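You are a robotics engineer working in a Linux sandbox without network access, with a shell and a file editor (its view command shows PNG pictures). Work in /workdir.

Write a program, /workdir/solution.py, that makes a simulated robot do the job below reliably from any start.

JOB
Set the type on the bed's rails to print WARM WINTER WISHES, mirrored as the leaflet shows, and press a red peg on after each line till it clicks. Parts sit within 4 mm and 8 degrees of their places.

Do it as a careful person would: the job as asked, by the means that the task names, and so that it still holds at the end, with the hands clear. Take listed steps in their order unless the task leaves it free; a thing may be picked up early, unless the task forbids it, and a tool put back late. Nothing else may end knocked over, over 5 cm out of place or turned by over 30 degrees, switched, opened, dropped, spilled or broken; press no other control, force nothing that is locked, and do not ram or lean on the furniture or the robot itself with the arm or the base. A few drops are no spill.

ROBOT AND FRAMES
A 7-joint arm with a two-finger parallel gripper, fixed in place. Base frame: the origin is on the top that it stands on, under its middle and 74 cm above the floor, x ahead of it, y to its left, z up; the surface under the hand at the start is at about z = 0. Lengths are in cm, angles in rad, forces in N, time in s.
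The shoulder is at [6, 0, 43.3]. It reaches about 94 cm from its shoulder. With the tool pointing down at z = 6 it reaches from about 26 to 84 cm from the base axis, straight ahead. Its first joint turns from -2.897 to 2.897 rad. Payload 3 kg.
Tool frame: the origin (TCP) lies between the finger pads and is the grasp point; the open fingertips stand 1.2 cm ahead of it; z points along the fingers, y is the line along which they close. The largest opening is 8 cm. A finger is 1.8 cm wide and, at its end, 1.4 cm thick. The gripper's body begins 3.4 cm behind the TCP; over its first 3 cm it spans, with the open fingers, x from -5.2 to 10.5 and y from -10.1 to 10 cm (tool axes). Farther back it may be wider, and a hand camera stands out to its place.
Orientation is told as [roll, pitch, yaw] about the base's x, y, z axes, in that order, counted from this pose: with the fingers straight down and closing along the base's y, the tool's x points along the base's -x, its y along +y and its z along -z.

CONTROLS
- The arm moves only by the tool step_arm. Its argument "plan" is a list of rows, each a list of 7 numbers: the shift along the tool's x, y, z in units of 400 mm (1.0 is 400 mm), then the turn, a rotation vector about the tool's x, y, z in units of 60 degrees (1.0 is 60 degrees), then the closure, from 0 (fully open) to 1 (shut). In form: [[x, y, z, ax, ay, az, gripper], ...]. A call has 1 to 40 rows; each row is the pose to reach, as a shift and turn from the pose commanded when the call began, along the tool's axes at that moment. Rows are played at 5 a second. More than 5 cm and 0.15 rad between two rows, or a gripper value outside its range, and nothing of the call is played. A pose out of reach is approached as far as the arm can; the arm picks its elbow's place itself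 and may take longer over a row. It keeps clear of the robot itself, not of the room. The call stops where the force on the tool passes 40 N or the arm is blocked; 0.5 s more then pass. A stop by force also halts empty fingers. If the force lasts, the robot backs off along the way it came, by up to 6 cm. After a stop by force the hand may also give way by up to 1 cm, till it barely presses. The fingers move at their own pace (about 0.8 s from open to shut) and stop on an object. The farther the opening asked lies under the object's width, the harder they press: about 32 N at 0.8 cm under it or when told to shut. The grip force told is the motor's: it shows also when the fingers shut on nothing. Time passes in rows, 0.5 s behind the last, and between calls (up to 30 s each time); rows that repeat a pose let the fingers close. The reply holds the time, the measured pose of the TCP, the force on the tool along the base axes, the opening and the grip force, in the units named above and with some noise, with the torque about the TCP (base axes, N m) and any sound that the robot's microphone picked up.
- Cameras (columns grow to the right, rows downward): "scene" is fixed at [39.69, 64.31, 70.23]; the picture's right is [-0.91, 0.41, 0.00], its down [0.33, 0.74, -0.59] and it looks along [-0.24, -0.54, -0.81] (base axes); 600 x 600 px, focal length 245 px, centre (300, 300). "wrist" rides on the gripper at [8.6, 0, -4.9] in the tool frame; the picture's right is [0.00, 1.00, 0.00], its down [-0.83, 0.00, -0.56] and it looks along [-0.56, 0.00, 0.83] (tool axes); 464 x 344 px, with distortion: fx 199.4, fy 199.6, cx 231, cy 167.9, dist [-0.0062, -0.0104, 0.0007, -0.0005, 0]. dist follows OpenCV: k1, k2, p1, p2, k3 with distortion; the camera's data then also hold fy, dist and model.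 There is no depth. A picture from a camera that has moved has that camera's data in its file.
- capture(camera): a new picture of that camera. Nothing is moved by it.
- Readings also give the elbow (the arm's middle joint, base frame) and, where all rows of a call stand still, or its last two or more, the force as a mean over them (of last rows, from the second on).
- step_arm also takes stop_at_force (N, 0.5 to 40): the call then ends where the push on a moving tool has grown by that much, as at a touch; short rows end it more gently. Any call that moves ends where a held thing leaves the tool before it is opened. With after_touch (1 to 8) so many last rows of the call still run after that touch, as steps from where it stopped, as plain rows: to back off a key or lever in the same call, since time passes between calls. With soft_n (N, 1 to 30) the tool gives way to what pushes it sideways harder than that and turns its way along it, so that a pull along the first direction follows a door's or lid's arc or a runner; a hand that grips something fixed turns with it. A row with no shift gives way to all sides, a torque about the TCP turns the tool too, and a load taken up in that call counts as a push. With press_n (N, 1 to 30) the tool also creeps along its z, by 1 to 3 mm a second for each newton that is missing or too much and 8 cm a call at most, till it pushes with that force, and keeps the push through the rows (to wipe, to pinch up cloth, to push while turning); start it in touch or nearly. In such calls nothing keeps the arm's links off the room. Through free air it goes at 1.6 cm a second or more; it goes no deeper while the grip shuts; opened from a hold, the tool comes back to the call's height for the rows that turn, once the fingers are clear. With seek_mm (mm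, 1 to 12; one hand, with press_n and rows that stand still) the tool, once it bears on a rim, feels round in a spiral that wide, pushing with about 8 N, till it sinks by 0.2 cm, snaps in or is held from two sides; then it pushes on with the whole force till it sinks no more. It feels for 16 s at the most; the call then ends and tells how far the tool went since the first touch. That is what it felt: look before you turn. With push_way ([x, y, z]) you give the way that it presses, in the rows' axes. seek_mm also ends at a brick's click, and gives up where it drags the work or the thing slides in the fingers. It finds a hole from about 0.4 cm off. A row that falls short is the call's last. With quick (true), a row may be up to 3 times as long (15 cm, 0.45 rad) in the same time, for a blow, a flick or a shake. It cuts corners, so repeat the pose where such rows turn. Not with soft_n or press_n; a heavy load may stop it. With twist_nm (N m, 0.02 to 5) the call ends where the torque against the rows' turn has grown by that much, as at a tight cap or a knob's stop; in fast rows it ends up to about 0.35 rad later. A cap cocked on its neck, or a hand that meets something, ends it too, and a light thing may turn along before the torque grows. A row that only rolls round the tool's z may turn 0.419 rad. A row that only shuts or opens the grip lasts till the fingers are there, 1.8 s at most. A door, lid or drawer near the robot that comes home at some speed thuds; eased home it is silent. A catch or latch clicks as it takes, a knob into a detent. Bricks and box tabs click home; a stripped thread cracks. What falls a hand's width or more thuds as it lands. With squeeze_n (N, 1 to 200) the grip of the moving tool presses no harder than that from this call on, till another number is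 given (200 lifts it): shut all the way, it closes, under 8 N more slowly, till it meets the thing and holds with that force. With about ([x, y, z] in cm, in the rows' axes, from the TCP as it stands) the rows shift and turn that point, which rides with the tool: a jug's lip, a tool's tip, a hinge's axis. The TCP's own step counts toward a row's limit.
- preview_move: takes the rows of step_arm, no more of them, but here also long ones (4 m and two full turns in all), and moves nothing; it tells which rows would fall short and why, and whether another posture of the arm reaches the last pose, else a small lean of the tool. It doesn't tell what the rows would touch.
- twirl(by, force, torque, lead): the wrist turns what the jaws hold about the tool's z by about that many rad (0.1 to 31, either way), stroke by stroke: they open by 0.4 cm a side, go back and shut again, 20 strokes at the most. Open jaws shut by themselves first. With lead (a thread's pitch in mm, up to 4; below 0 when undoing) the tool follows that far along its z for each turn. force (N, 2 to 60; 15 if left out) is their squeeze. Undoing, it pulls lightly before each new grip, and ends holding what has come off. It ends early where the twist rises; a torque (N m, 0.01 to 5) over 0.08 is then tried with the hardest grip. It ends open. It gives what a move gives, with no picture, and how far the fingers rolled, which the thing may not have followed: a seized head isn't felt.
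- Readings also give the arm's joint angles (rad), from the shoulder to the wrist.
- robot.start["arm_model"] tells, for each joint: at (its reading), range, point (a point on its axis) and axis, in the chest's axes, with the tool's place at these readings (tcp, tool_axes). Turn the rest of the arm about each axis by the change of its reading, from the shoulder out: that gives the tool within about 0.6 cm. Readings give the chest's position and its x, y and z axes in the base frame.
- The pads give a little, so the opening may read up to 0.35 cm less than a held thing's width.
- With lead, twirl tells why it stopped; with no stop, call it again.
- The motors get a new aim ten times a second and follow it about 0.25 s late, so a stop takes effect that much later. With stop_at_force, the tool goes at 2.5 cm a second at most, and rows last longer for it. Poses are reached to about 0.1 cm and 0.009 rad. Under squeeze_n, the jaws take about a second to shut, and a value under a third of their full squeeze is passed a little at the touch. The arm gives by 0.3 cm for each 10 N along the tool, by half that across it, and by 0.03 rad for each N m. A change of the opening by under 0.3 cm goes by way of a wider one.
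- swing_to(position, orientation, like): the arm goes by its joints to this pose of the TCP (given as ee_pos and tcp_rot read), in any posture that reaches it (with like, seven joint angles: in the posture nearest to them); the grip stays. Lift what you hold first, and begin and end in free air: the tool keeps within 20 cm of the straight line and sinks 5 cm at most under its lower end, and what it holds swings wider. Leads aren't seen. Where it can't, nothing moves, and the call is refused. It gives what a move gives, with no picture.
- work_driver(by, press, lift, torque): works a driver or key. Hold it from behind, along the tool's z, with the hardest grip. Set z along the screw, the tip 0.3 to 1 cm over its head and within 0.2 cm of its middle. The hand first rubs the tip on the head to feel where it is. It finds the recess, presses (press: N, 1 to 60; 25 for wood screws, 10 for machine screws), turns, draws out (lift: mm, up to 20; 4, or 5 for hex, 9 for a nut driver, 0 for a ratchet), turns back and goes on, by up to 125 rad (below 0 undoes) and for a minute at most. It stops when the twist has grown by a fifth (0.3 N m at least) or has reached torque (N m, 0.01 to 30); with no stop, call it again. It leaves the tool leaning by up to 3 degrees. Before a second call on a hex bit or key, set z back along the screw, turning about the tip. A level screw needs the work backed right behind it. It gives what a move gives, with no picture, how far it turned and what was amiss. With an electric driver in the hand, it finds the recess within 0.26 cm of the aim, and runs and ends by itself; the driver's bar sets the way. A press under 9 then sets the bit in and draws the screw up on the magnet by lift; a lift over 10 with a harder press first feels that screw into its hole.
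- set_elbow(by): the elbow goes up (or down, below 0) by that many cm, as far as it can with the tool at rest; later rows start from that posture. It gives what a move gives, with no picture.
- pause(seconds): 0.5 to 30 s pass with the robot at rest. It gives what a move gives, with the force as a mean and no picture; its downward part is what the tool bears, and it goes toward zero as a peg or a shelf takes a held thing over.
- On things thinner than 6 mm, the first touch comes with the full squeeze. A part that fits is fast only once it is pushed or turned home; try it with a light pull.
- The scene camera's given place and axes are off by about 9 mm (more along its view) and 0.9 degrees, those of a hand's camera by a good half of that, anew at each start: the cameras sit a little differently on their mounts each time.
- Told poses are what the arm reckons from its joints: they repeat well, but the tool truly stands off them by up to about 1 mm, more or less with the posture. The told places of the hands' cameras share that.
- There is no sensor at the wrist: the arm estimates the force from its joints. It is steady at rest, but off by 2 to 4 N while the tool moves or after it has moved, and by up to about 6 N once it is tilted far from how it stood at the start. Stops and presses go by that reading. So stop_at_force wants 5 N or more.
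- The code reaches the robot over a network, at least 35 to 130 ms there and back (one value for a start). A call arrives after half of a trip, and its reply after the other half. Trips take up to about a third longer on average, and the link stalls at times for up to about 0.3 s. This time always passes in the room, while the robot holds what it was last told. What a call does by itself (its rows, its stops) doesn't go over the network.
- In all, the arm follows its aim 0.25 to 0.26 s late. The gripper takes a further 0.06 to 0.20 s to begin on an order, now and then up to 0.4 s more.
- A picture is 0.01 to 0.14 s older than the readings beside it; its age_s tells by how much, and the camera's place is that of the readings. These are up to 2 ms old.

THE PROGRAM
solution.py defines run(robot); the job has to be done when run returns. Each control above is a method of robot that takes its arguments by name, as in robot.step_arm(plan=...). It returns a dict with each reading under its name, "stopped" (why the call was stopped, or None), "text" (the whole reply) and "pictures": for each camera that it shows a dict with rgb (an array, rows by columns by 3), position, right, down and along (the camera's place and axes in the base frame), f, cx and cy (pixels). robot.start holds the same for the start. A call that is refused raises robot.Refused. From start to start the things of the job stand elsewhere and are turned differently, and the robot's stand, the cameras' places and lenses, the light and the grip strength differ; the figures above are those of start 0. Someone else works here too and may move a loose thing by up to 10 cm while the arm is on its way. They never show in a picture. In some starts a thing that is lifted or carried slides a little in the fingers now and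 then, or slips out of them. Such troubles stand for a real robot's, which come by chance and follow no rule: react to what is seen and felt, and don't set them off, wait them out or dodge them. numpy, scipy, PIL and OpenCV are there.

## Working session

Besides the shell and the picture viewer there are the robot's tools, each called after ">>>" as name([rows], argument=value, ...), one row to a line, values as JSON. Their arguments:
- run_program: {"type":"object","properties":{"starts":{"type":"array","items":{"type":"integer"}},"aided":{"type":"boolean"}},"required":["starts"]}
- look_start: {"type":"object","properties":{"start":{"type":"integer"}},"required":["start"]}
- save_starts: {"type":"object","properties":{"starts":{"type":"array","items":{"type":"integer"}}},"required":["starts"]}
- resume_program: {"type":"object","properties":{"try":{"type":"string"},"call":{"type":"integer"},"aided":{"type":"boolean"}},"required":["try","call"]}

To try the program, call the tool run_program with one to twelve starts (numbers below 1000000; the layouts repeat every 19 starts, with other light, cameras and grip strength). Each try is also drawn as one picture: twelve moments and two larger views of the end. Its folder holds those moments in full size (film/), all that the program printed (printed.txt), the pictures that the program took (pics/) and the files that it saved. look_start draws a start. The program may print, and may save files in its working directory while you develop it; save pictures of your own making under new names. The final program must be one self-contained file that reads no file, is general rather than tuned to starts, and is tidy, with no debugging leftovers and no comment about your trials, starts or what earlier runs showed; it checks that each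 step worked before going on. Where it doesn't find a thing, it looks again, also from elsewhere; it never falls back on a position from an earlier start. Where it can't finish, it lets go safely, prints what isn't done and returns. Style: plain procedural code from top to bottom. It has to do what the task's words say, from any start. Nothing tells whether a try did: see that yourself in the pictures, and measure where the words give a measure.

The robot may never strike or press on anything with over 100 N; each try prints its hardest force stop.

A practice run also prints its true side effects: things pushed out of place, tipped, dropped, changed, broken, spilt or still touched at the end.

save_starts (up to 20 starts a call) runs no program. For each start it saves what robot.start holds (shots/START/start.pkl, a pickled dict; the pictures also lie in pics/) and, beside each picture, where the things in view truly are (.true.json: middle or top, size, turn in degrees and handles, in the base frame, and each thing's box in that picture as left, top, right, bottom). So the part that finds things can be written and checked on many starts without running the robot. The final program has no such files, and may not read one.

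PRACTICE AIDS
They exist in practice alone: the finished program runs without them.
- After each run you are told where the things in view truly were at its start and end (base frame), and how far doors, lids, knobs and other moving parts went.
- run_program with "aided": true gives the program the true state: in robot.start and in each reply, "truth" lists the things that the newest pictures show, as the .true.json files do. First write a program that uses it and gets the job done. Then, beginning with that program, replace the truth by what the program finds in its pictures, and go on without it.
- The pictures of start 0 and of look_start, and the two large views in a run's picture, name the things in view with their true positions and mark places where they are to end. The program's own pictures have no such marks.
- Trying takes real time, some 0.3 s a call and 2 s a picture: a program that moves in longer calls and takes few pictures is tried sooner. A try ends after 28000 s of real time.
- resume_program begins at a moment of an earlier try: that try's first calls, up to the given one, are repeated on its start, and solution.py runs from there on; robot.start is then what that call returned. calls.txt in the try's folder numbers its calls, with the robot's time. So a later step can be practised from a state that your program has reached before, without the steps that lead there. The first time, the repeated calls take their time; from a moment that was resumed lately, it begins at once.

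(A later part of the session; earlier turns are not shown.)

View /workdir/a.png

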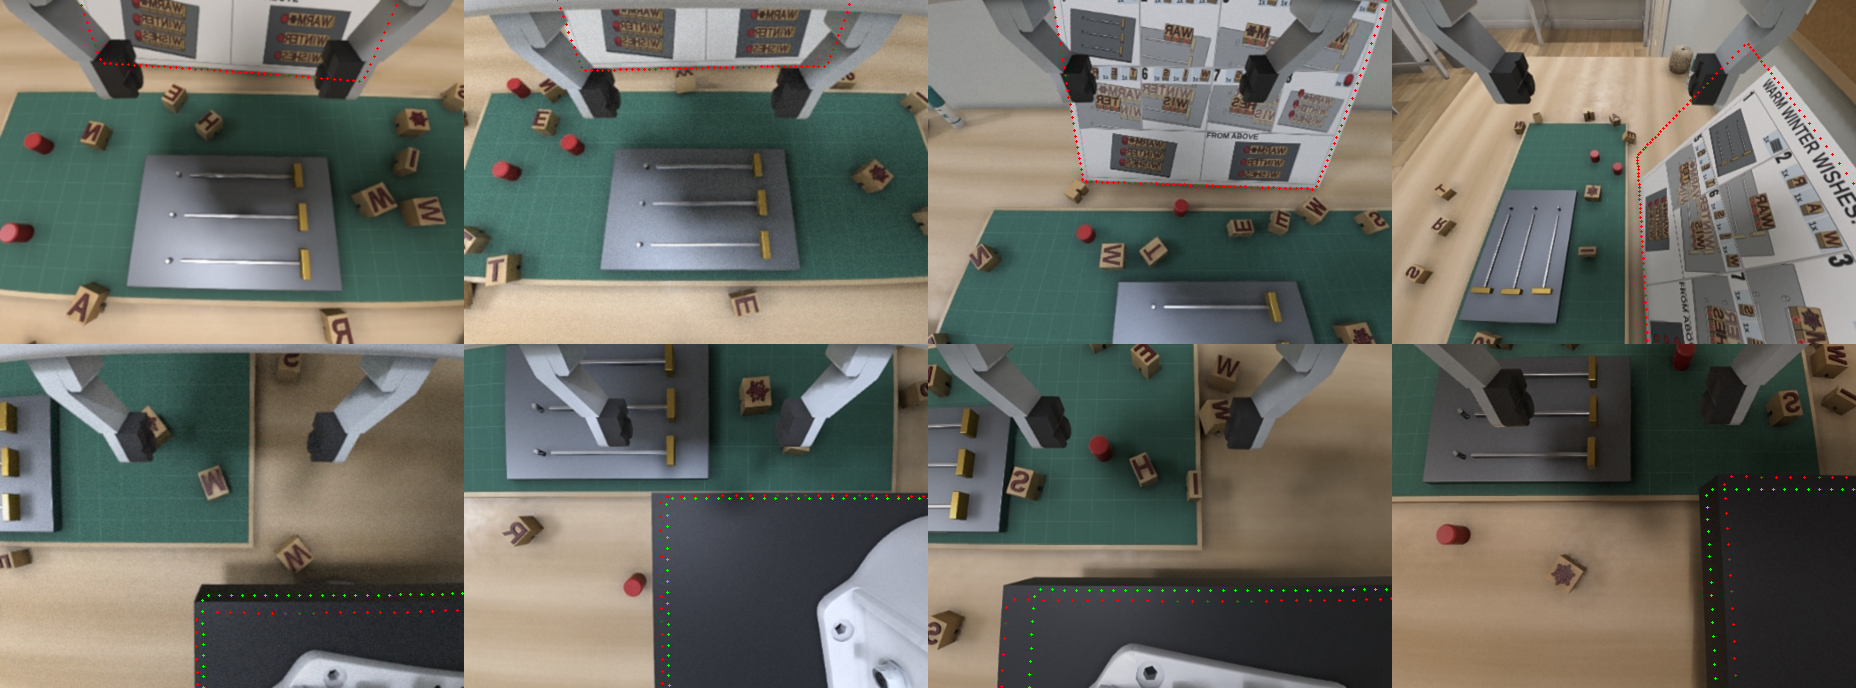

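```bash
cd /workdir && ls -la . src runs && cat build.sh dbg.py && cat src/00_head.py src/10_geom.py src/20_arm.py
```

```text
.:
total 14996
drwxr-xr-x  7 agent agent    4096 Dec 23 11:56 .
drwxr-xr-x 22 root  root     4096 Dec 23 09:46 ..
-rw-r--r--  1 agent agent 1788665 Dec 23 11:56 a.png
-rw-r--r--  1 agent agent 4517823 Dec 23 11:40 b.png
-rw-r--r--  1 agent agent    1417 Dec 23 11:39 base.py
-rwxr-xr-x  1 agent agent     137 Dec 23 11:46 build.sh
-rw-r--r--  1 agent agent 1335824 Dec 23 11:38 c.png
-rw-r--r--  1 agent agent 6230222 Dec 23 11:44 c6.pkl
-rw-r--r--  1 agent agent    6495 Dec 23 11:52 cal.pkl
-rw-r--r--  1 agent agent     532 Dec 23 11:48 dbg.py
-rw-r--r--  1 agent agent    1248 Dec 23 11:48 exp1.py
-rw-r--r--  1 agent agent    1394 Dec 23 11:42 geo.py
-rw-r--r--  1 agent agent 1320816 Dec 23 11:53 glyphs.pkl
-rw-r--r--  1 agent agent   30695 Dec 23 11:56 lib.py
-rw-r--r--  1 agent agent     656 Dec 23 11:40 mont.py
-rw-r--r--  1 agent agent    1598 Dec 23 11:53 off.py
drwxr-xr-x  2 agent agent    4096 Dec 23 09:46 pics
drwxr-xr-x 17 agent agent    4096 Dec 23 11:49 runs
drwxr-xr-x 21 agent agent    4096 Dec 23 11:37 shots
-rw-r--r--  1 agent agent   31943 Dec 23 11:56 solution.py
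drwxr-xr-x  2 agent agent    4096 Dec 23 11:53 src
drwxr-xr-x  3 agent agent    4096 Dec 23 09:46 start0
-rw-r--r--  1 agent agent    1903 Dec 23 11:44 t1.py
-rw-r--r--  1 agent agent    2873 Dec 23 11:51 t2.py
-rw-r--r--  1 agent agent    1564 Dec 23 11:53 t3.py
-rw-r--r--  1 agent agent     609 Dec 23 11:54 t4.py
-rw-r--r--  1 agent agent     902 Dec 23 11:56 t5.py

runs:
total 68
drwxr-xr-x 17 agent agent 4096 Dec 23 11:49 .
drwxr-xr-x  7 agent agent 4096 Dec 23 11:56 ..
drwxr-xr-x  3 agent agent 4096 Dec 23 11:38 002_start6
drwxr-xr-x  4 agent agent 4096 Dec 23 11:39 003_start6
drwxr-xr-x  4 agent agent 4096 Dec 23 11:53 004_start0
drwxr-xr-x  4 agent agent 4096 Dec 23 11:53 004_start15
drwxr-xr-x  4 agent agent 4096 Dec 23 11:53 004_start6
drwxr-xr-x  4 agent agent 4096 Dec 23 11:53 005_start1
drwxr-xr-x  4 agent agent 4096 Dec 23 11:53 005_start10
drwxr-xr-x  4 agent agent 4096 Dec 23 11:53 005_start11
drwxr-xr-x  4 agent agent 4096 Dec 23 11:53 005_start2
drwxr-xr-x  4 agent agent 4096 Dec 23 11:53 005_start3
drwxr-xr-x  4 agent agent 4096 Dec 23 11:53 005_start4
drwxr-xr-x  4 agent agent 4096 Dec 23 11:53 005_start5
drwxr-xr-x  4 agent agent 4096 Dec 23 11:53 005_start7
drwxr-xr-x  4 agent agent 4096 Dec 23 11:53 005_start8
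drwxr-xr-x  4 agent agent 4096 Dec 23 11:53 005_start9

src:
total 56
drwxr-xr-x 2 agent agent 4096 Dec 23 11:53 .
drwxr-xr-x 7 agent agent 4096 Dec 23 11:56 ..
-rw-r--r-- 1 agent agent 3547 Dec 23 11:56 00_head.py
-rw-r--r-- 1 agent agent 2065 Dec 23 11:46 10_geom.py
-rw-r--r-- 1 agent agent 6462 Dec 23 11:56 20_arm.py
-rw-r--r-- 1 agent agent 4308 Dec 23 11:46 30_move.py
-rw-r--r-- 1 agent agent 4951 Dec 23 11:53 40_cam.py
-rw-r--r-- 1 agent agent 4409 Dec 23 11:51 50_edges.py
-rw-r--r-- 1 agent agent 4421 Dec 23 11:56 55_bed.py
#!/bin/bash
cd /workdir; cat src/[0-8]*.py > lib.py; cat dbg.py >> lib.py; cp lib.py solution.py; cat ${1:-src/90_run.py} >> solution.py


import pickle as _pk, time as _tm
_T0 = _tm.time(); _N = [0]
def DBG(*a):
    with open("log.txt", "a") as f: print('[%6.1f %6.1f]' % (_tm.time() - _T0, getattr(now, 'reply', {}).get('clock', 0)), *[np.round(x, 2).tolist() if isinstance(x, (np.ndarray, float)) else x for x in a], file=f)
def SAVE(view):
    view.number = _N[0]; _N[0] += 1
    with open('views.pkl', 'ab') as f:
        _pk.dump({k: v for k, v in vars(view).items() if k in ('told', 'on_hand', 'tool', 'opening', 'rgb', 'focal', 'centre', 'dist', 'number')}, f)
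"""Sets WARM WINTER WISHES in wooden type on the bed's rails and pegs each line.

Lengths are in cm and angles in rad. A pose is a 4 x 4 matrix in the base frame.
The bed's frame lies on the table under the bed's middle, with x along the rails
toward the brass stops and y toward the leaflet. A block's frame lies in its middle,
with x along its groove, y toward the head of its letter and z out of its face.
"""
from functools import lru_cache
from types import SimpleNamespace

import cv2
import numpy as np
from scipy.optimize import least_squares
from scipy.spatial.transform import Rotation

MAT_SIZE, MAT_TOP, MAT_MIDDLE = (66.62, 26.6), 0.9, (0.0, 4.48)
BED_SIZE, BED_TOP = (23.1, 15.22), 1.9
RAILS = (4.8, 0.0, -4.8)
STOP_SIZE, STOP_TOP, STOP_FACE = (0.8, 3.0), 3.3, 7.0
LEAFLET_SIZE, LEAFLET_LEAN, LEAFLET_FOOT = (42.0, 29.7), 0.52, (0.0, 23.5)
PLATE = ((-25.0, -12.0, 0.0), (14.5, 21.0, 10.0))

LINES = ("WARM*", "WINTER", "WISHES")
WIDTHS = {"W": 3.0, "A": 2.2, "R": 2.1, "M": 2.3, "*": 2.7, "I": 1.3, "N": 2.0, "T": 2.4, "E": 1.9, "S": 2.2, "H": 2.0}
BLOCK_LENGTH, BLOCK_HEIGHT, RELIEF = 3.0, 2.32, 0.14
GROOVE_WIDTH, GROOVE_DEPTH = 0.5, 0.6
PEG, PEG_RADIUS, PEG_HEIGHT = "o", 1.0, 2.2

# Outlines of the mirrored letters in mm, clockwise, with their holes counterclockwise.
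GLYPHS = {
    "W": [[(-13.5, 11.5), (-9.2, 11.5), (-5.8, -4.5), (-2.3, 11.5), (2.3, 11.5), (5.8, -4.5), (9.2, 11.5),
           (13.5, 11.5), (8.4, -11.5), (3.5, -11.5), (0, 4.5), (-3.5, -11.5), (-8.4, -11.5)]],
    "A": [[(-9.6, -11.5), (-2.3, 11.5), (2.3, 11.5), (9.6, -11.5), (5.3, -11.5), (3.6, -6), (-3.6, -6), (-5.3, -11.5)],
          [(-2.4, -2), (2.4, -2), (0, 5.8)]],
    "R": [[(9, 11.5), (9, -11.5), (4.8, -11.5), (4.8, -2.8), (0.2, -2.8), (-4.5, -11.5), (-9, -11.5), (-4, -2),
           (-7.2, 0.5), (-8.2, 4.5), (-7, 9), (-2.5, 11.5)],
          [(4.8, 7.6), (-2, 7.6), (-4, 4.4), (-2, 1.2), (4.8, 1.2)]],
    "M": [[(-10.1, 11.5), (-4.5, 11.5), (0, -3.5), (4.5, 11.5), (10.1, 11.5), (10.1, -11.5), (6.2, -11.5), (6.2, 4),
           (1.4, -11.5), (-1.4, -11.5), (-6.2, 4), (-6.2, -11.5), (-10.1, -11.5)]],
    "*": [[(radius * np.cos(np.radians(arm + by)), -radius * np.sin(np.radians(arm + by))) for arm in range(0, 360, 60)
           for by, radius in ((0, 12.3), (7, 11.3), (18, 8.4), (30, 9.4), (42, 8.4), (53, 11.3))]],
    "I": [[(-2.1, 11.5), (2.1, 11.5), (2.1, -11.5), (-2.1, -11.5)]],
    "N": [[(-8.6, 11.5), (-4.5, 11.5), (-4.5, -5), (3.7, 11.5), (8.6, 11.5), (8.6, -11.5), (4.5, -11.5), (4.5, 5),
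           (-3.7, -11.5), (-8.6, -11.5)]],
    "T": [[(-8.4, 11.5), (8.4, 11.5), (8.4, 7.6), (2.1, 7.6), (2.1, -11.5), (-2.1, -11.5), (-2.1, 7.6), (-8.4, 7.6)]],
    "E": [[(-7.5, 11.5), (8, 11.5), (8, -11.5), (-8, -11.5), (-8, -7.7), (3.8, -7.7), (3.8, -2), (-6.5, -2),
           (-6.5, 2), (3.8, 2), (3.8, 7.6), (-7.5, 7.6)]],
    "S": [[(-7.8, 5.6), (-6, 9.6), (-2, 11.7), (2, 11.7), (6, 9.6), (7.7, 5), (6, 0.7), (2, -1.5), (-2.5, -2.8),
           (-4.2, -5), (-2.5, -7.5), (0.5, -8), (3.5, -7), (4.8, -4.6), (8.6, -5.4), (6.5, -9.7), (2, -11.9),
           (-2, -11.9), (-6.5, -9.7), (-8.5, -5), (-6.5, -0.5), (-2, 1.7), (2, 2.9), (3.3, 5), (2, 7.2), (0, 7.8),
           (-2.7, 7), (-3.8, 4.9)]],
    "H": [[(-8.6, 11.5), (-4.3, 11.5), (-4.3, 2.5), (4.3, 2.5), (4.3, 11.5), (8.6, 11.5), (8.6, -11.5), (4.3, -11.5),
           (4.3, -1.6), (-4.3, -1.6), (-4.3, -11.5), (-8.6, -11.5)]],
}

CAMERA_AT, SIGHT_TILT = (8.6, 0.0, -4.9), 0.42
DOWN = np.diag([-1.0, 1.0, -1.0])
UP = np.array([0.0, 0.0, 1.0])

now = SimpleNamespace()


# ---------------------------------------------------------------- geometry

def pose(place=(0, 0, 0), axes=np.eye(3)):
    result = np.eye(4)
    result[:3, :3], result[:3, 3] = axes, place
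    return result


def turn(x=0.0, y=0.0, z=0.0):
    return Rotation.from_rotvec([x, y, z]).as_matrix()


def flat_pose(x, y, yaw, z=0.0):
    return pose((x, y, z), turn(z=yaw))


def nudge(step):
    """The small motion given as a shift and a rotation vector."""
    return pose(step[:3], turn(*step[3:6]))


def shifted(frame, by):
    return pose(frame[:3, 3] + by, frame[:3, :3])


def carry(frame, points):
    return np.asarray(points, float) @ frame[:3, :3].T + frame[:3, 3]


def local(frame, points):
    return (np.asarray(points, float) - frame[:3, 3]) @ frame[:3, :3]


def yaw_of(frame):
    return np.arctan2(frame[1, 0], frame[0, 0])


def rotation_vector(axes):
    return Rotation.from_matrix(axes).as_rotvec()


def apart(a, b):
    """The distance and the angle between two poses."""
    return (np.linalg.norm(a[:3, 3] - b[:3, 3]),
            np.linalg.norm(rotation_vector(a[:3, :3].T @ b[:3, :3])))


def unit(vectors):
    vectors = np.asarray(vectors, float)
    return vectors / np.maximum(np.linalg.norm(vectors, axis=-1, keepdims=True), 1e-9)


def grid(*ranges):
    return np.stack(np.meshgrid(*ranges, indexing="ij"), -1).reshape(-1, len(ranges))


def box(low, high, frame=np.eye(4)):
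    """A box between two corners, as the pose of its middle and its half sizes."""
    low, high = np.array(low, float), np.array(high, float)
    return frame @ pose((low + high) / 2), (high - low) / 2


def box_distance(solid, points):
    beyond = np.abs(local(solid[0], points)) - solid[1]
    return np.linalg.norm(np.maximum(beyond, 0), axis=-1) + np.minimum(beyond.max(-1), 0)


def box_skin(low, high, spacing):
    """Points spread over the faces of a box."""
    points = grid(*[np.linspace(a, b, int(np.ceil((b - a) / spacing)) + 1) for a, b in zip(low, high)])
    return points[(np.isclose(points, low) | np.isclose(points, high)).any(1)]


# ---------------------------------------------------------------- the arm's model

def read_arm_model(start):
    model = start["arm_model"]
    chest = pose(start["chest position"], np.array(start["chest axes"]).T)
    now.joint_zero = np.array(model["at"])
    now.joint_range = np.array(model["range"])
    now.joint_points = carry(chest, model["point"])
    now.joint_axes = unit(np.array(model["axis"]) @ chest[:3, :3].T)
    now.tool_zero = told_pose(start)


def told_pose(reply):
    return pose(reply["ee_pos"], Rotation.from_euler("xyz", reply["tcp_rot"]).as_matrix() @ DOWN)


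def arm_shape(joints):
    """Tool poses, joint points and joint axes for rows of joint angles."""
    link = np.tile(np.eye(4), (len(joints), 1, 1))
    points, axes = [], []
    for k, (point, axis) in enumerate(zip(now.joint_points, now.joint_axes)):
        points.append(link[:, :3, :3] @ point + link[:, :3, 3])
        axes.append(link[:, :3, :3] @ axis)
        step = np.tile(np.eye(4), (len(joints), 1, 1))
        step[:, :3, :3] = Rotation.from_rotvec(np.outer(joints[:, k] - now.joint_zero[k], axis)).as_matrix()
        step[:, :3, 3] = point - step[:, :3, :3] @ point
        link = link @ step
    return link @ now.tool_zero, np.stack(points, 1), np.stack(axes, 1)


def solve_joints(tools, seeds=None):
    """Joint angles for many tool poses, and for each whether it is reached."""
    tools = np.asarray(tools)
    low, high = now.joint_range[:, 0] + 0.04, now.joint_range[:, 1] - 0.04
    if seeds is None:
        wrist = tools[:, :3, 3] - 20 * tools[:, :3, 2] - now.joint_points[0]
        heading = np.arctan2(wrist[:, 1], wrist[:, 0])
        roll = heading - np.arctan2(-tools[:, 0, 1], tools[:, 1, 1])
        middle = (low[6] + high[6]) / 2
        seeds = np.tile([0, 0.4, 0, 2.2, 0, 0.5, 0], (len(tools), 1))
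        seeds[:, 0], seeds[:, 6] = heading, (roll - middle + np.pi) % (2 * np.pi) - np.pi + middle
    joints = np.clip(np.broadcast_to(seeds, (len(tools), 7)), low, high)
    for step in range(30):
        reached, points, axes = arm_shape(joints)
        miss = np.hstack([(tools[:, :3, 3] - reached[:, :3, 3]) / 30,
                          rotation_vector(tools[:, :3, :3] @ reached[:, :3, :3].transpose(0, 2, 1))])
        slopes = np.concatenate([np.cross(axes, reached[:, None, :3, 3] - points) / 30, axes], 2)
        room = np.minimum(joints - low, high - joints)
        drift = 0.3 * np.clip(0.3 - room, 0, 1) * np.sign((low + high) / 2 - joints)
        drift[:, 2] -= 0.1 * joints[:, 2]
        drift *= step < 22
        wanted = miss - np.einsum("nk,nkj->nj", drift, slopes)
        weighted = slopes * np.clip(room / 0.1, 0.05, 1)[:, :, None]
        pull = np.linalg.solve(slopes.transpose(0, 2, 1) @ weighted + 1e-3 * np.eye(6), wanted[:, :, None])
        change = drift + (weighted @ pull)[:, :, 0]
        change *= 0.4 / np.maximum(np.abs(change).max(1, keepdims=True), 0.4)
        joints = np.clip(joints + change, low, high)
    return joints, np.abs(miss).max(1) < 0.003


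def posture_strain(joints):
    """Grows as joints near their limits or the arm nears its full stretch."""
    room = np.minimum(joints - now.joint_range[:, 0], now.joint_range[:, 1] - joints)
    return (np.clip(1 - room / 0.3, 0, 1) ** 2).sum(1) + np.clip((0.95 - joints[:, 3]) / 0.4, 0, 2) ** 2


# ---------------------------------------------------------------- keeping clear

HAND_POINTS = np.vstack([
    box_skin((-2.2, -10.1, -5.4), (2.2, 10.1, -3.5), 1.7),
    box_skin((-3.2, -10.4, -10.5), (3.2, 10.4, -5.4), 3.5),
    box_skin((-5.2, -4.5, -10.5), (-3.2, 4.5, -5.0), 2.3),
    box_skin((7.2, -1.8, -7.6), (11.2, 1.8, -3.4), 1.8),
    box_skin((-6.5, -6.5, -15.5), (6.5, 6.5, -11.5), 6.5)])
FINGER_SECTIONS = ((1.2, 1.4), (0.6, 1.45), (0.0, 1.5), (-0.7, 1.65), (-1.5, 2.2), (-2.4, 2.6), (-3.4, 2.7))


def finger_points(opening):
    return np.array([(x, side * (opening / 2 + part * thick), z) for z, thick in FINGER_SECTIONS
                     for x in (-0.9, 0, 0.9) for part in (0, 0.5, 1) for side in (-1, 1)])


def big_solids():
    """The table, the wall with what stands along it, the leaflet and the robot's stand."""
    width, height = LEAFLET_SIZE
    return [box((-200, -200, -50), (200, 200, 0)),
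            box((-200, 43, 0), (200, 200, 200), now.bed),
            box((-200, 31, 0), (-30, 43, 12), now.bed),
            box((48, 27, 0), (200, 43, 14), now.bed),
            box((-width / 2, 0, -30), (width / 2, height, 0), now.leaflet),
            box(*PLATE),
            box((-10, -8, 10), (13.5, 8, 45)),
            box((-25, 8, 10), (-10, 22, 120))]


def small_solids(but=None):
    """The mat, the bed and all known parts but one."""
    middle, half = np.array(MAT_MIDDLE), np.array(MAT_SIZE) / 2 + 0.4
    return [box((*(middle - half), -5), (*(middle + half), MAT_TOP), now.bed),
            box((-BED_SIZE[0] / 2, -BED_SIZE[1] / 2, -5), (BED_SIZE[0] / 2, BED_SIZE[1] / 2, BED_TOP + 1.2), now.bed)
            ] + [(part.pose, part.size / 2) for part in now.parts if part is not but]


def clearance(tools, points, solids):
    """For each tool pose, the least distance from the given tool points to the solids."""
    tools = np.asarray(tools)
    spots = points @ tools[:, :3, :3].transpose(0, 2, 1) + tools[:, None, :3, 3]
    span = np.linalg.norm(points, axis=1).max()
    least = np.full(len(tools), 3.0)
    for solid in solids:
        near = box_distance(solid, tools[:, :3, 3]) < span + 3
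        if near.any():
            least[near] = np.minimum(least[near], box_distance(solid, spots[near]).min(1))
    return least


def arm_clearance(joints):
    """For each posture, the least distance from the wrist and the forearm to the big solids."""
    tools, points, axes = arm_shape(joints)
    elbow, wrist, side = points[:, 3], points[:, 5], axes[:, 5]
    balls = np.stack([tools[:, :3, 3] - 17 * tools[:, :3, 2], tools[:, :3, 3] - 25 * tools[:, :3, 2],
                      wrist, wrist + 8 * side, 0.7 * wrist + 0.3 * elbow + 7 * side,
                      0.4 * wrist + 0.6 * elbow], 1)
    return np.min([box_distance(solid, balls).min(1) for solid in big_solids()], 0) - 5.5


def free_room(tools, joints, opening):
    """How far the whole robot stays from everything, beyond its safety margin."""
    points = np.vstack([HAND_POINTS, finger_points(opening)])
    return np.minimum(clearance(tools, points, big_solids() + small_solids()), arm_clearance(joints)) - 1.2
```

```bash
cd /workdir && cat src/30_move.py src/40_cam.py src/50_edges.py src/55_bed.py exp1.py off.py geo.py mont.py
```

```text
# ---------------------------------------------------------------- moving

def note(reply):
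    now.reply = reply
    now.tool = told_pose(reply)
    now.joints = np.array(reply["joint angles"])
    return reply


def play(poses, opening=None, **options):
    """Runs the tool through nearby poses in one call; an opening is kept from then on."""
    if opening is not None:
        now.opening = opening
    rows = []
    for target in poses:
        step = np.linalg.inv(now.aim) @ target
        rows.append([*(step[:3, 3] / 40), *(rotation_vector(step[:3, :3]) / (np.pi / 3)), 1 - now.opening / 8])
    reply = note(now.robot.step_arm(plan=np.array(rows).tolist(), **options))
    distance, angle = apart(now.tool, poses[-1])
    arrived = not reply["stopped"] and distance < 0.8 and angle < 0.05
    now.aim = poses[-1] if arrived else now.tool
    return arrived


def line(start, end, stride=4.5):
    """Poses on the straight way from one pose to another."""
    distance, angle = apart(start, end)
    count = int(max(1, np.ceil(distance / stride), np.ceil(angle / 0.14)))
    vector = rotation_vector(start[:3, :3].T @ end[:3, :3])
    return [pose(start[:3, 3] + part * (end[:3, 3] - start[:3, 3]), start[:3, :3] @ turn(*(part * vector)))
            for part in np.arange(1, count + 1) / count]


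def follow(poses, opening=None):
    """Runs the tool along a fine path, in as few rows and calls as the controls allow."""
    rows, last = [], now.aim
    for target, ahead in zip(poses, poses[1:] + [None]):
        distance, angle = apart(last, target if ahead is None else ahead)
        if ahead is None or distance > 4.5 or angle > 0.14:
            rows += line(last, target)
            last = target
    while rows:
        count = 1
        while count < min(len(rows), 40) and apart(now.aim, rows[count])[1] < 3.0:
            count += 1
        if not play(rows[:count], opening):
            return False
        rows = rows[count:]
    return True


def joint_path(tools, postures):
    """Poses and postures that lead through the given ones, evenly in the joints."""
    poses, steps = [], []
    errors = np.linalg.inv(arm_shape(np.array(postures))[0]) @ np.array(tools)
    errors = np.hstack([errors[:, :3, 3], rotation_vector(errors[:, :3, :3])])
    for k in range(len(tools) - 1):
        count = int(max(np.abs(postures[k + 1] - postures[k]).max() / 0.035, apart(tools[k], tools[k + 1])[0])) + 1
        parts = np.arange(1, count + 1)[:, None] / count
        joints = postures[k] + parts * (postures[k + 1] - postures[k])
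        poses += [tool @ nudge(errors[k] + part * (errors[k + 1] - errors[k]))
                  for tool, part in zip(arm_shape(joints)[0], parts)]
        steps.append(joints)
    return poses, np.vstack(steps)


def raised(tool, posture, height):
    """A pose above the given one, drawn toward the arm's easy range as far as it must be."""
    outward = unit((tool[:3, 3] - now.joint_points[0]) * [1, 1, 0])
    tools = [shifted(tool, UP * height + outward * out) for out in (0, -3, 3, -7, 7, -12, 12, -20)]
    joints, reached = solve_joints(tools, posture)
    best = np.argmax(np.minimum(free_room(tools, joints, now.opening), 0.5) + 10 * reached)
    return tools[best], joints[best]


def travel(target, posture, opening=None, under=0.0):
    """Goes through free air to a pose, on the lowest way that is clear with room under the fingers."""
    widest = max(now.opening, opening or 0, now.reply["gripper_width"])
    best = None
    for height in (0, 3, 7, 12, 20):
        tools, postures = [now.aim, target], [now.joints, posture]
        if height:
            over = [raised(tool, joints, height) for tool, joints in zip(tools, postures)]
            tools[1:1], postures[1:1] = zip(*over)
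        poses, joints = joint_path(tools, postures)
        room = np.minimum(free_room(poses[::2], joints[::2], widest),
                          clearance(poses[::2], finger_points(widest) + [0, 0, under], small_solids()) - 1.2)
        spare = room.min() - min(room[0], room[-1], 0)
        if best is None or spare > best[0]:
            best = spare, poses
        if spare > -0.15:
            break
    DBG('travel', height, round(best[0], 2), len(best[1]))
    if best[0] < -1.0:
        return False
    return follow(best[1], opening)


# ---------------------------------------------------------------- pictures

def make_view(picture, on_hand):
    axes = Rotation.from_matrix(np.array([picture["right"], picture["down"], picture["along"]], float).T)
    rgb = np.asarray(picture["rgb"])
    return SimpleNamespace(
        told=pose(picture["position"], axes.as_matrix()), on_hand=on_hand, tool=now.tool,
        opening=now.reply["gripper_width"], rgb=rgb,
        focal=np.array([picture["f"], picture.get("fy", picture["f"])], float),
        centre=np.array([picture["cx"], picture["cy"]], float) - 0.5,
        dist=np.array(picture.get("dist", np.zeros(5)), float))


def snap(camera="wrist"):
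    view = make_view(now.robot.capture(camera=camera)["pictures"][camera], camera == "wrist")
    SAVE(view)
    return view


def camera_of(view):
    return view.told @ now.mount if view.on_hand else view.told


def project(view, points, camera=None):
    seen = local(camera_of(view) if camera is None else camera, points)
    depth = np.maximum(seen[..., 2], 0.01)
    x, y = seen[..., 0] / depth, seen[..., 1] / depth
    square = np.minimum(x * x + y * y, 3.0)
    k1, k2, p1, p2 = view.dist[:4]
    scale = 1 + square * (k1 + square * k2)
    return np.stack([x * scale + 2 * p1 * x * y + p2 * (square + 2 * x * x),
                     y * scale + 2 * p2 * x * y + p1 * (square + 2 * y * y)], -1) * view.focal + view.centre


def rays(view, pixels):
    plain = cv2.undistortPoints(((np.reshape(pixels, (-1, 1, 2)) - view.centre) / view.focal), np.eye(3), view.dist)
    return unit(np.c_[plain[:, 0], np.ones(len(plain))] @ camera_of(view)[:3, :3].T)


def sample(image, pixels):
    """The image's values at an array of pixel places; zero outside of it."""
    flat = pixels.reshape(-1, 2).astype(np.float32)
    padded = np.resize(flat, (len(flat) // 1024 + 1, 1024, 2))
    values = cv2.remap(image, padded, None, cv2.INTER_LINEAR)
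    return values.reshape(-1, *image.shape[2:])[:len(flat)].reshape(pixels.shape[:-1] + image.shape[2:])


def greenness(view):
    red, green, blue = cv2.split(cv2.GaussianBlur(view.rgb.astype(np.float32), (0, 0), 1.0) + 6)
    return np.clip(np.minimum(np.log(green / red) / 0.25, np.log(green / blue) / 0.1 + 1), 0, 1)


def find_mat(views):
    """The bed's rough pose, from the mat's green shape as the views show it from above."""
    xs, ys = np.arange(-40.0, 120.0), np.arange(-80.0, 110.0)
    spots = grid(xs, ys, [MAT_TOP])
    green = np.max([sample(greenness(view), project(view, spots)) for view in views], 0)
    green = green.reshape(len(xs), len(ys)).astype(np.float32)
    patch = grid(np.arange(-42.0, 43), np.arange(-42.0, 43), [0])
    best = 0, None
    for yaw in np.radians(np.arange(0, 360, 2)):
        at = (patch @ turn(z=yaw))[:, :2]
        on_mat = np.clip((np.array(MAT_SIZE) / 2 - np.abs(at - MAT_MIDDLE)).min(1) + 0.5, 0, 1)
        on_bed = np.clip((np.array(BED_SIZE) / 2 - np.abs(at)).min(1) + 0.5, 0, 1)
        shape = on_mat - on_bed
        match = cv2.matchTemplate(green, (2 * shape - 1).reshape(85, 85).astype(np.float32), cv2.TM_CCORR)
        i, j = np.unravel_index(match.argmax(), match.shape)
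        if match[i, j] / shape.sum() > best[0]:
            best = match[i, j] / shape.sum(), flat_pose(xs[i + 42], ys[j + 42], yaw)
    return best


def view_poses(target, distances, headings, slants):
    """Tool poses whose camera sees a point clear of the fingers, and the choices that gave each."""
    choices = grid(distances, headings, slants)
    tools = []
    for distance, heading, slant in choices:
        axes = turn(z=heading) @ turn(y=SIGHT_TILT - slant) @ DOWN
        sight = axes @ [-np.sin(SIGHT_TILT), 0, np.cos(SIGHT_TILT)]
        tools.append(pose(target - distance * sight - axes @ CAMERA_AT, axes))
    return np.array(tools), choices


def go_to_best(tools, costs, opening=None):
    """Goes to the free pose with the least cost and effort; tells its number, or None."""
    joints, reached = solve_joints(tools)
    costs = costs + posture_strain(joints) + 0.3 * np.abs(joints - now.joints).max(1)
    order = [k for k in np.argsort(costs) if reached[k]]
    order = [k for k, room in zip(order, free_room(tools[order], joints[order], 8.0)) if room > 1.0] if order else []
    for k in order[:4]:
        if travel(tools[k], joints[k], opening):
            return k
    return None


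def look_at(target, distance, slant, heading=None):
    """A wrist picture of a point, taken as nearly as can be from the distance and the side asked for."""
    headings = (heading or 0.0) + np.radians(np.arange(-180, 180, 20))
    tools, choices = view_poses(target, distance + np.array([0, 4, 9]), headings, slant + np.array([-0.25, 0, 0.25, 0.5]))
    costs = 0.12 * (choices[:, 0] - distance) + 1.5 * np.abs(choices[:, 2] - slant)
    if heading is not None:
        costs += np.abs(choices[:, 1] - heading)
    return [] if go_to_best(tools, costs, 8.0) is None else [snap()]


# ---------------------------------------------------------------- fitting models to edges

def tones(view):
    """The picture on a scale where its grain is about even."""
    if not hasattr(view, "tones"):
        view.tones = np.sqrt(cv2.GaussianBlur(view.rgb.astype(np.float32), (0, 0), 0.5) + 4)
    return view.tones


def open_view(view, margin=5):
    """1 where the picture shows the room and not the robot's hand."""
    if getattr(view, "open_margin", None) != margin:
        mask = np.ones(view.rgb.shape[:2], np.uint8)
        if view.on_hand:
            points = finger_points(view.opening)
            for side in (-1, 1):
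                for near, far in zip(FINGER_SECTIONS, FINGER_SECTIONS[1:]):
                    piece = points[(points[:, 1] * side >= 0) & np.isin(points[:, 2], (near[0], far[0]))]
                    corners = cv2.convexHull(project(view, carry(view.tool, piece)).astype(np.int32))
                    cv2.fillConvexPoly(mask, corners, 0)
            body = carry(view.tool, [(2.2, 0, -3.7)])
            mask[int(project(view, body)[0, 1]):] = 0
        view.open = cv2.erode(mask, np.ones((2 * margin + 1,) * 2, np.uint8)).astype(np.float32)
        view.open[[0, -1]] = view.open[:, [0, -1]] = 0
        view.open_margin = margin
    return view.open


def edge_points(segments, spacing, inset=0.0):
    """Points along straight edges, the edges' directions there and each point's edge number."""
    points, directions, numbers = [], [], []
    for number, (start, end) in enumerate(np.asarray(segments, float)):
        length = np.linalg.norm(end - start)
        count = max(1, round((length - 2 * inset) / spacing))
        along = inset + (np.arange(count) + 0.5) * (length - 2 * inset) / count
        points.append(start + along[:, None] * unit(end - start))
        directions.append(np.tile(unit(end - start), (count, 1)))
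        numbers += [number] * count
    return np.vstack(points), np.vstack(directions), np.array(numbers)


def outline(middle, size, height):
    """The four edges of a level rectangle, counterclockwise."""
    corners = np.array([(-1, -1), (1, -1), (1, 1), (-1, 1)]) * np.array(size) / 2 + middle
    corners = np.c_[corners, np.full(4, height)]
    return np.stack([corners, np.roll(corners, -1, 0)], 1)


def hidden(eye, points, solids):
    """Which points have one of the solids between them and the eye."""
    result = np.zeros(len(points), bool)
    for frame, half in solids:
        start, way = local(frame, eye), (points - eye) @ frame[:3, :3] + 1e-9
        a, b = (-half - start) / way, (half - start) / way
        enter, leave = np.minimum(a, b).max(1), np.maximum(a, b).min(1)
        result |= (enter < leave) & (enter < 0.995) & (leave > 0)
    return result


def seek_edges(view, image, points, directions, reach, signed=False, margin=5):
    """Searches across each projected edge point for the strongest step of the image.

    Gives the places found, the normals there and the steps' strengths, zero where
    nothing is seen. A signed search wants the image to fall to the edge's right.
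    """
    pixels = project(view, points)
    along = unit(project(view, points + 0.05 * directions) - pixels)
    normals = along[:, ::-1] * [-1, 1]
    offsets = np.arange(-reach - 1, reach + 1.01, 0.5)
    spots = pixels[:, None] + offsets[:, None] * normals[:, None]
    profile = sum(sample(image, spots + shift * along[:, None]) for shift in (-1, 0, 1)) / 3
    steps = profile[:, :-2] - profile[:, 2:]
    steps = np.maximum(steps, 0) if signed else np.linalg.norm(steps, axis=-1)
    peaks = (steps[:, 1:-1] >= steps[:, :-2]) & (steps[:, 1:-1] > steps[:, 2:])
    peaks &= sample(open_view(view, margin), spots[:, 2:-2]) > 0.99
    worth = peaks * steps[:, 1:-1] * np.exp(-0.7 * (offsets[2:-2] / reach) ** 2)
    best, rows = worth.argmax(1), np.arange(len(points))
    before, peak, after = (steps[rows, best + k] for k in range(3))
    offset = offsets[best + 2] + 0.25 * (after - before) / np.maximum(2 * peak - before - after, 1e-6)
    strength = np.where((worth[rows, best] > 0) & (sample(open_view(view, margin), pixels) > 0.99), peak, 0)
    return pixels + np.clip(offset, -reach, reach)[:, None] * normals, normals, strength


def edge_misses(view, points, found, camera=None):
    places, normals, weights = found
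    return ((project(view, points, camera) - places) * normals).sum(1) * weights


# ---------------------------------------------------------------- the bed, the leaflet and the camera's mount

def tint(view, mix):
    return tones(view) @ np.float32(mix) / tones(view).mean(2)


def bed_edges(view, bed, reach, with_mat):
    """Points on the edges of the bed, its stops and the mat, and where the view shows them."""
    segments = [outline(MAT_MIDDLE, MAT_SIZE, MAT_TOP), outline((0, 0), BED_SIZE, BED_TOP)[:, ::-1]]
    segments += [outline((STOP_FACE + STOP_SIZE[0] / 2, rail), STOP_SIZE, STOP_TOP) for rail in RAILS]
    points, directions, numbers = edge_points(np.vstack(segments), 0.7, 0.25)
    spots, directions = carry(bed, points), directions @ bed[:3, :3].T
    camera = camera_of(view)
    eye = camera[:3, 3]
    behind = ((eye - spots) * np.cross(UP, directions)).sum(1)
    usable = (local(camera, spots)[:, 2] > 3) & (np.linalg.norm(spots - eye, axis=1) < 45)
    usable &= ~hidden(eye, spots, [(part.pose, part.size / 2 + 0.3) for part in now.parts])
    green = usable & (((numbers < 4) & with_mat) | ((numbers // 4 == 1) & (behind < 0.5)))
    brass = usable & (numbers >= 8) & (behind > -0.5) & (reach < 6)
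    kept, found = [np.zeros((0, 3))], [(np.zeros((0, 2)), np.zeros((0, 2)), np.zeros(0))]
    for chosen, mix, least in ((green, (-0.75, 1, -0.25), 0.025), (brass, (0.5, 0.5, -1), 0.04)):
        if chosen.any():
            places, normals, strength = seek_edges(view, tint(view, mix), spots[chosen], directions[chosen],
                                                   reach, signed=True, margin=15 if reach > 10 else 5)
            seen = strength > least
            kept.append(points[chosen][seen])
            found.append((places[seen], normals[seen], np.ones(seen.sum())))
    return np.vstack(kept), [np.concatenate(column) for column in zip(*found)]


def calibrate(views):
    """Fits the wrist camera's place on its mount and the bed's pose; tells whether they fit."""
    values = np.r_[np.zeros(6), now.bed[:2, 3], yaw_of(now.bed)]
    spread = np.array([1, 1, 1, 0.02, 0.02, 0.02, 10, 10, 1])
    prior = values.copy()
    for reach in (24, 14, 8, 4, 2, 2):
        seen = [bed_edges(view, now.bed, reach, True) for view in views]

        def misses(values):
            mount, bed = nudge(values[:6]), flat_pose(*values[6:])
            return np.concatenate([edge_misses(view, carry(bed, points), found, view.told @ mount)
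                                   for view, (points, found) in zip(views, seen)] + [(values - prior) / spread])

        fit = least_squares(misses, values, loss="soft_l1", f_scale=max(0.4, reach / 8), x_scale=spread, max_nfev=12)
        values = fit.x
        now.mount, now.bed = nudge(values[:6]), flat_pose(*values[6:])
    DBG('calib', values[:3], np.degrees(values[3:6]), values[6:8], np.degrees(values[8]), len(fit.fun), np.median(np.abs(fit.fun)))
    return len(fit.fun) > 120 * len(views) / 2 and np.median(np.abs(fit.fun)) < 0.75


def find_leaflet(views):
    """Fits the leaflet's pose to its foot and lower sides, where its paper meets the table's wood."""
    half = LEAFLET_SIZE[0] / 2
    corners = np.array([(half, 5, 0), (half, 0, 0), (-half, 0, 0), (-half, 5, 0)])
    points, directions, _ = edge_points(np.stack([corners[:-1], corners[1:]], 1), 0.6, 0.4)

    def leaflet(values):
        return now.bed @ flat_pose(*values) @ pose(axes=turn(x=np.pi / 2 - LEAFLET_LEAN))

    prior = values = np.array([*LEAFLET_FOOT, 0.0])
    for reach in (30, 15, 6, 3):
        seen = []
        for view in views:
            spots = carry(leaflet(values), points)
            places, normals, strength = seek_edges(view, tint(view, (1, 0, -1)), spots,
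                                                   directions @ leaflet(values)[:3, :3].T, reach, signed=True)
            good = (strength > 0.02) & (np.linalg.norm(spots - camera_of(view)[:3, 3], axis=1) < 45)
            paper = sample(greenness(view), places + 3 * normals) < 0.3
            seen.append((view, points[good & paper], (places[good & paper], normals[good & paper], 1.0)))
        values = least_squares(lambda values: np.concatenate(
            [edge_misses(view, carry(leaflet(values), kept), found) for view, kept, found in seen]
            + [(values - prior) / (3, 3, 0.1)]), values, loss="cauchy", f_scale=reach / 4).x
    DBG('leaflet', values[:2], np.degrees(values[2]), sum(len(s[1]) for s in seen))
    now.leaflet = leaflet(values)


def begin(robot):
    vars(now).clear()
    now.robot, now.mount, now.parts, now.opening = robot, np.eye(4), [], 8.0
    note(robot.start)
    now.aim = now.tool
    read_arm_model(robot.start)


def run(robot):
    begin(robot)
    first = [make_view(robot.start["pictures"][name], name == "wrist") for name in ("scene", "wrist")]
    for v in first: SAVE(v)
    score, now.bed = find_mat(first[:1])
    now.leaflet = now.bed @ pose((*LEAFLET_FOOT, 0), turn(x=np.pi / 2 - LEAFLET_LEAN))
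    yaw = yaw_of(now.bed)
    DBG(score, now.bed[:2, 3], yaw)
    for u, v, d, s, h in [(0, 8, 28, 0.3, 1.57), (0, 0, 18, 0.42, 2.9), (0, 0, 17, 0.0, 1.57), (0, 0, 18, 0.42, 0.2), (-14, 19, 20, 0.3, 0.4),
                          (-12, -14, 22, 0.2, 1.57), (-33, -11, 22, 0.2, 1.57), (-37, 5, 22, 0.2, 1.57), (-33, 18, 21, 0.1, 1.57), (-11, 19, 21, 0.0, 1.57),
                          (11, 19, 21, 0.0, 1.57), (32, 18, 21, 0.1, 1.57), (34, 4, 22, 0.2, 1.57), (29, -8, 22, 0.2, 1.57), (9, -14, 22, 0.2, 1.57), (14, 19, 20, 0.3, 2.7)]:
        got = look_at(carry(now.bed, (u, v, 1.5)), d, s, yaw + h)
        DBG(u, v, len(got), now.tool[:3, 3], now.tool[:3, 2], now.joints, np.array(apart(now.tool, now.aim)) * 10, now.reply['stopped'])
    snap('scene')
import pickle,sys,types
sys.path.insert(0,'/workdir')
import lib
from lib import *
from geo import start,truth
from mont import mont
def setup(s):
    st=start(s%19); vars(now).clear()
    now.mount,now.parts,now.opening=np.eye(4),[],8.0
    note(st); now.aim=now.tool; read_arm_model(st); return st
def load(path):
    V=[]
    with open(path+'/views.pkl','rb') as f:
        while True:
            try: V.append(SimpleNamespace(**pickle.load(f)))
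            except EOFError:
                if int(path.split('/')[-1][:3])<=5:
                    for v in V: v.centre=v.centre-0.5
                return V
import os,glob
np.set_printoptions(precision=3,suppress=True,linewidth=200)
def calib(run,n=None):
    s=int(run.split('start')[1]); setup(s); V=load(run); W=[v for v in V[2:] if v.on_hand]
    if os.path.exists(run+'/cal.pkl'): now.mount,now.bed=pickle.load(open(run+'/cal.pkl','rb'))
    else:
        now.bed=find_mat(V[:1])[1]; calibrate(W[:4]); calibrate(W[:n or 16]); pickle.dump((now.mount,now.bed),open(run+'/cal.pkl','wb'))
    now.leaflet = now.bed @ pose((*LEAFLET_FOOT, 0), turn(x=np.pi / 2 - LEAFLET_LEAN))
    return s,W
def rect(v,frame,w,h,s,img=None):
    X,Y=np.meshgrid(np.arange(-w/2+s/2,w/2,s),np.arange(h/2-s/2,-h/2,-s))
    uv=project(v,carry(frame,np.dstack([X,Y,0*X]))).astype(np.float32)
    return cv2.remap(v.rgb if img is None else img,uv,None,cv2.INTER_CUBIC), cv2.remap(open_view(v),uv,None,cv2.INTER_LINEAR)
RUNS=sorted(glob.glob('runs/00[45]_*'))
lib.DBG=lambda *a:print(*[np.round(x, 2).tolist() if isinstance(x, (np.ndarray, float)) else x for x in a])
import numpy as np, cv2, pickle, json
def cam_of(p):
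    R=np.array([p['right'],p['down'],p['along']],float).T
    U,_,Vt=np.linalg.svd(R); R=U@Vt
    return dict(R=R,t=np.array(p['position'],float),f=np.array([p['f'],p.get('fy',p['f'])]),c=np.array([p['cx'],p['cy']]),k=np.array(p.get('dist',np.zeros(5)),float),rgb=p['rgb'])
def proj(c,P):
    q=(P-c['t'])@c['R']; z=np.maximum(q[...,2],1e-3); x=q[...,0]/z; y=q[...,1]/z
    r2=np.minimum(x*x+y*y,3.0); k=c['k']; s=1+r2*(k[0]+r2*k[1])
    return np.stack([x*s+2*k[2]*x*y+k[3]*(r2+2*x*x),y*s+k[2]*(r2+2*y*y)+2*k[3]*x*y],-1)*c['f']+c['c']
def ray(c,uv):
    K=np.array([[c['f'][0],0,c['c'][0]],[0,c['f'][1],c['c'][1]],[0,0,1]])
    q=cv2.undistortPoints(np.array(uv,float).reshape(-1,1,2),K,c['k']).reshape(-1,2)
    return np.c_[q,np.ones(len(q))]@c['R'].T
def onz(c,uv,z):
    d=ray(c,uv); return c['t']+d*((z-c['t'][2])/d[:,2:])
def ortho(c,x0,x1,y0,y1,z,s):
    X,Y=np.meshgrid(np.arange(x0,x1,s),np.arange(y1,y0,-s))
    uv=proj(c,np.dstack([X,Y,np.full_like(X,z)])).astype(np.float32)
    return cv2.remap(c['rgb'],uv[...,0],uv[...,1],cv2.INTER_CUBIC)
def start(s): return pickle.load(open(f'/workdir/shots/{s}/start.pkl','rb'))
def truth(s):
    T={}
    for c in ('scene','wrist'):
        for t in json.load(open(f'/workdir/shots/{s}/pics/000_{c}.true.json'))['things']: T[(t['name'],tuple(t['centre']))]=t
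    return list(T.values())
import sys,cv2,numpy as np
def mont(ims,cols,scale=1.0,out='a.png'):
    ims=[cv2.resize(i,None,fx=scale,fy=scale,interpolation=cv2.INTER_CUBIC) if scale!=1 else i for i in ims]
    h=max(i.shape[0] for i in ims); w=max(i.shape[1] for i in ims)
    rows=(len(ims)+cols-1)//cols
    M=np.zeros((rows*h,cols*w,3),np.uint8)
    for k,i in enumerate(ims):
        if i.ndim==2: i=np.dstack([i]*3)
        M[k//cols*h:k//cols*h+i.shape[0],k%cols*w:k%cols*w+i.shape[1]]=i
    cv2.imwrite(out,M)
if __name__=='__main__':
    mont([cv2.imread(f)[::-1,::-1] if 'wrist' in f else cv2.imread(f) for f in sys.argv[4:]],int(sys.argv[2]),float(sys.argv[3]),sys.argv[1])
```

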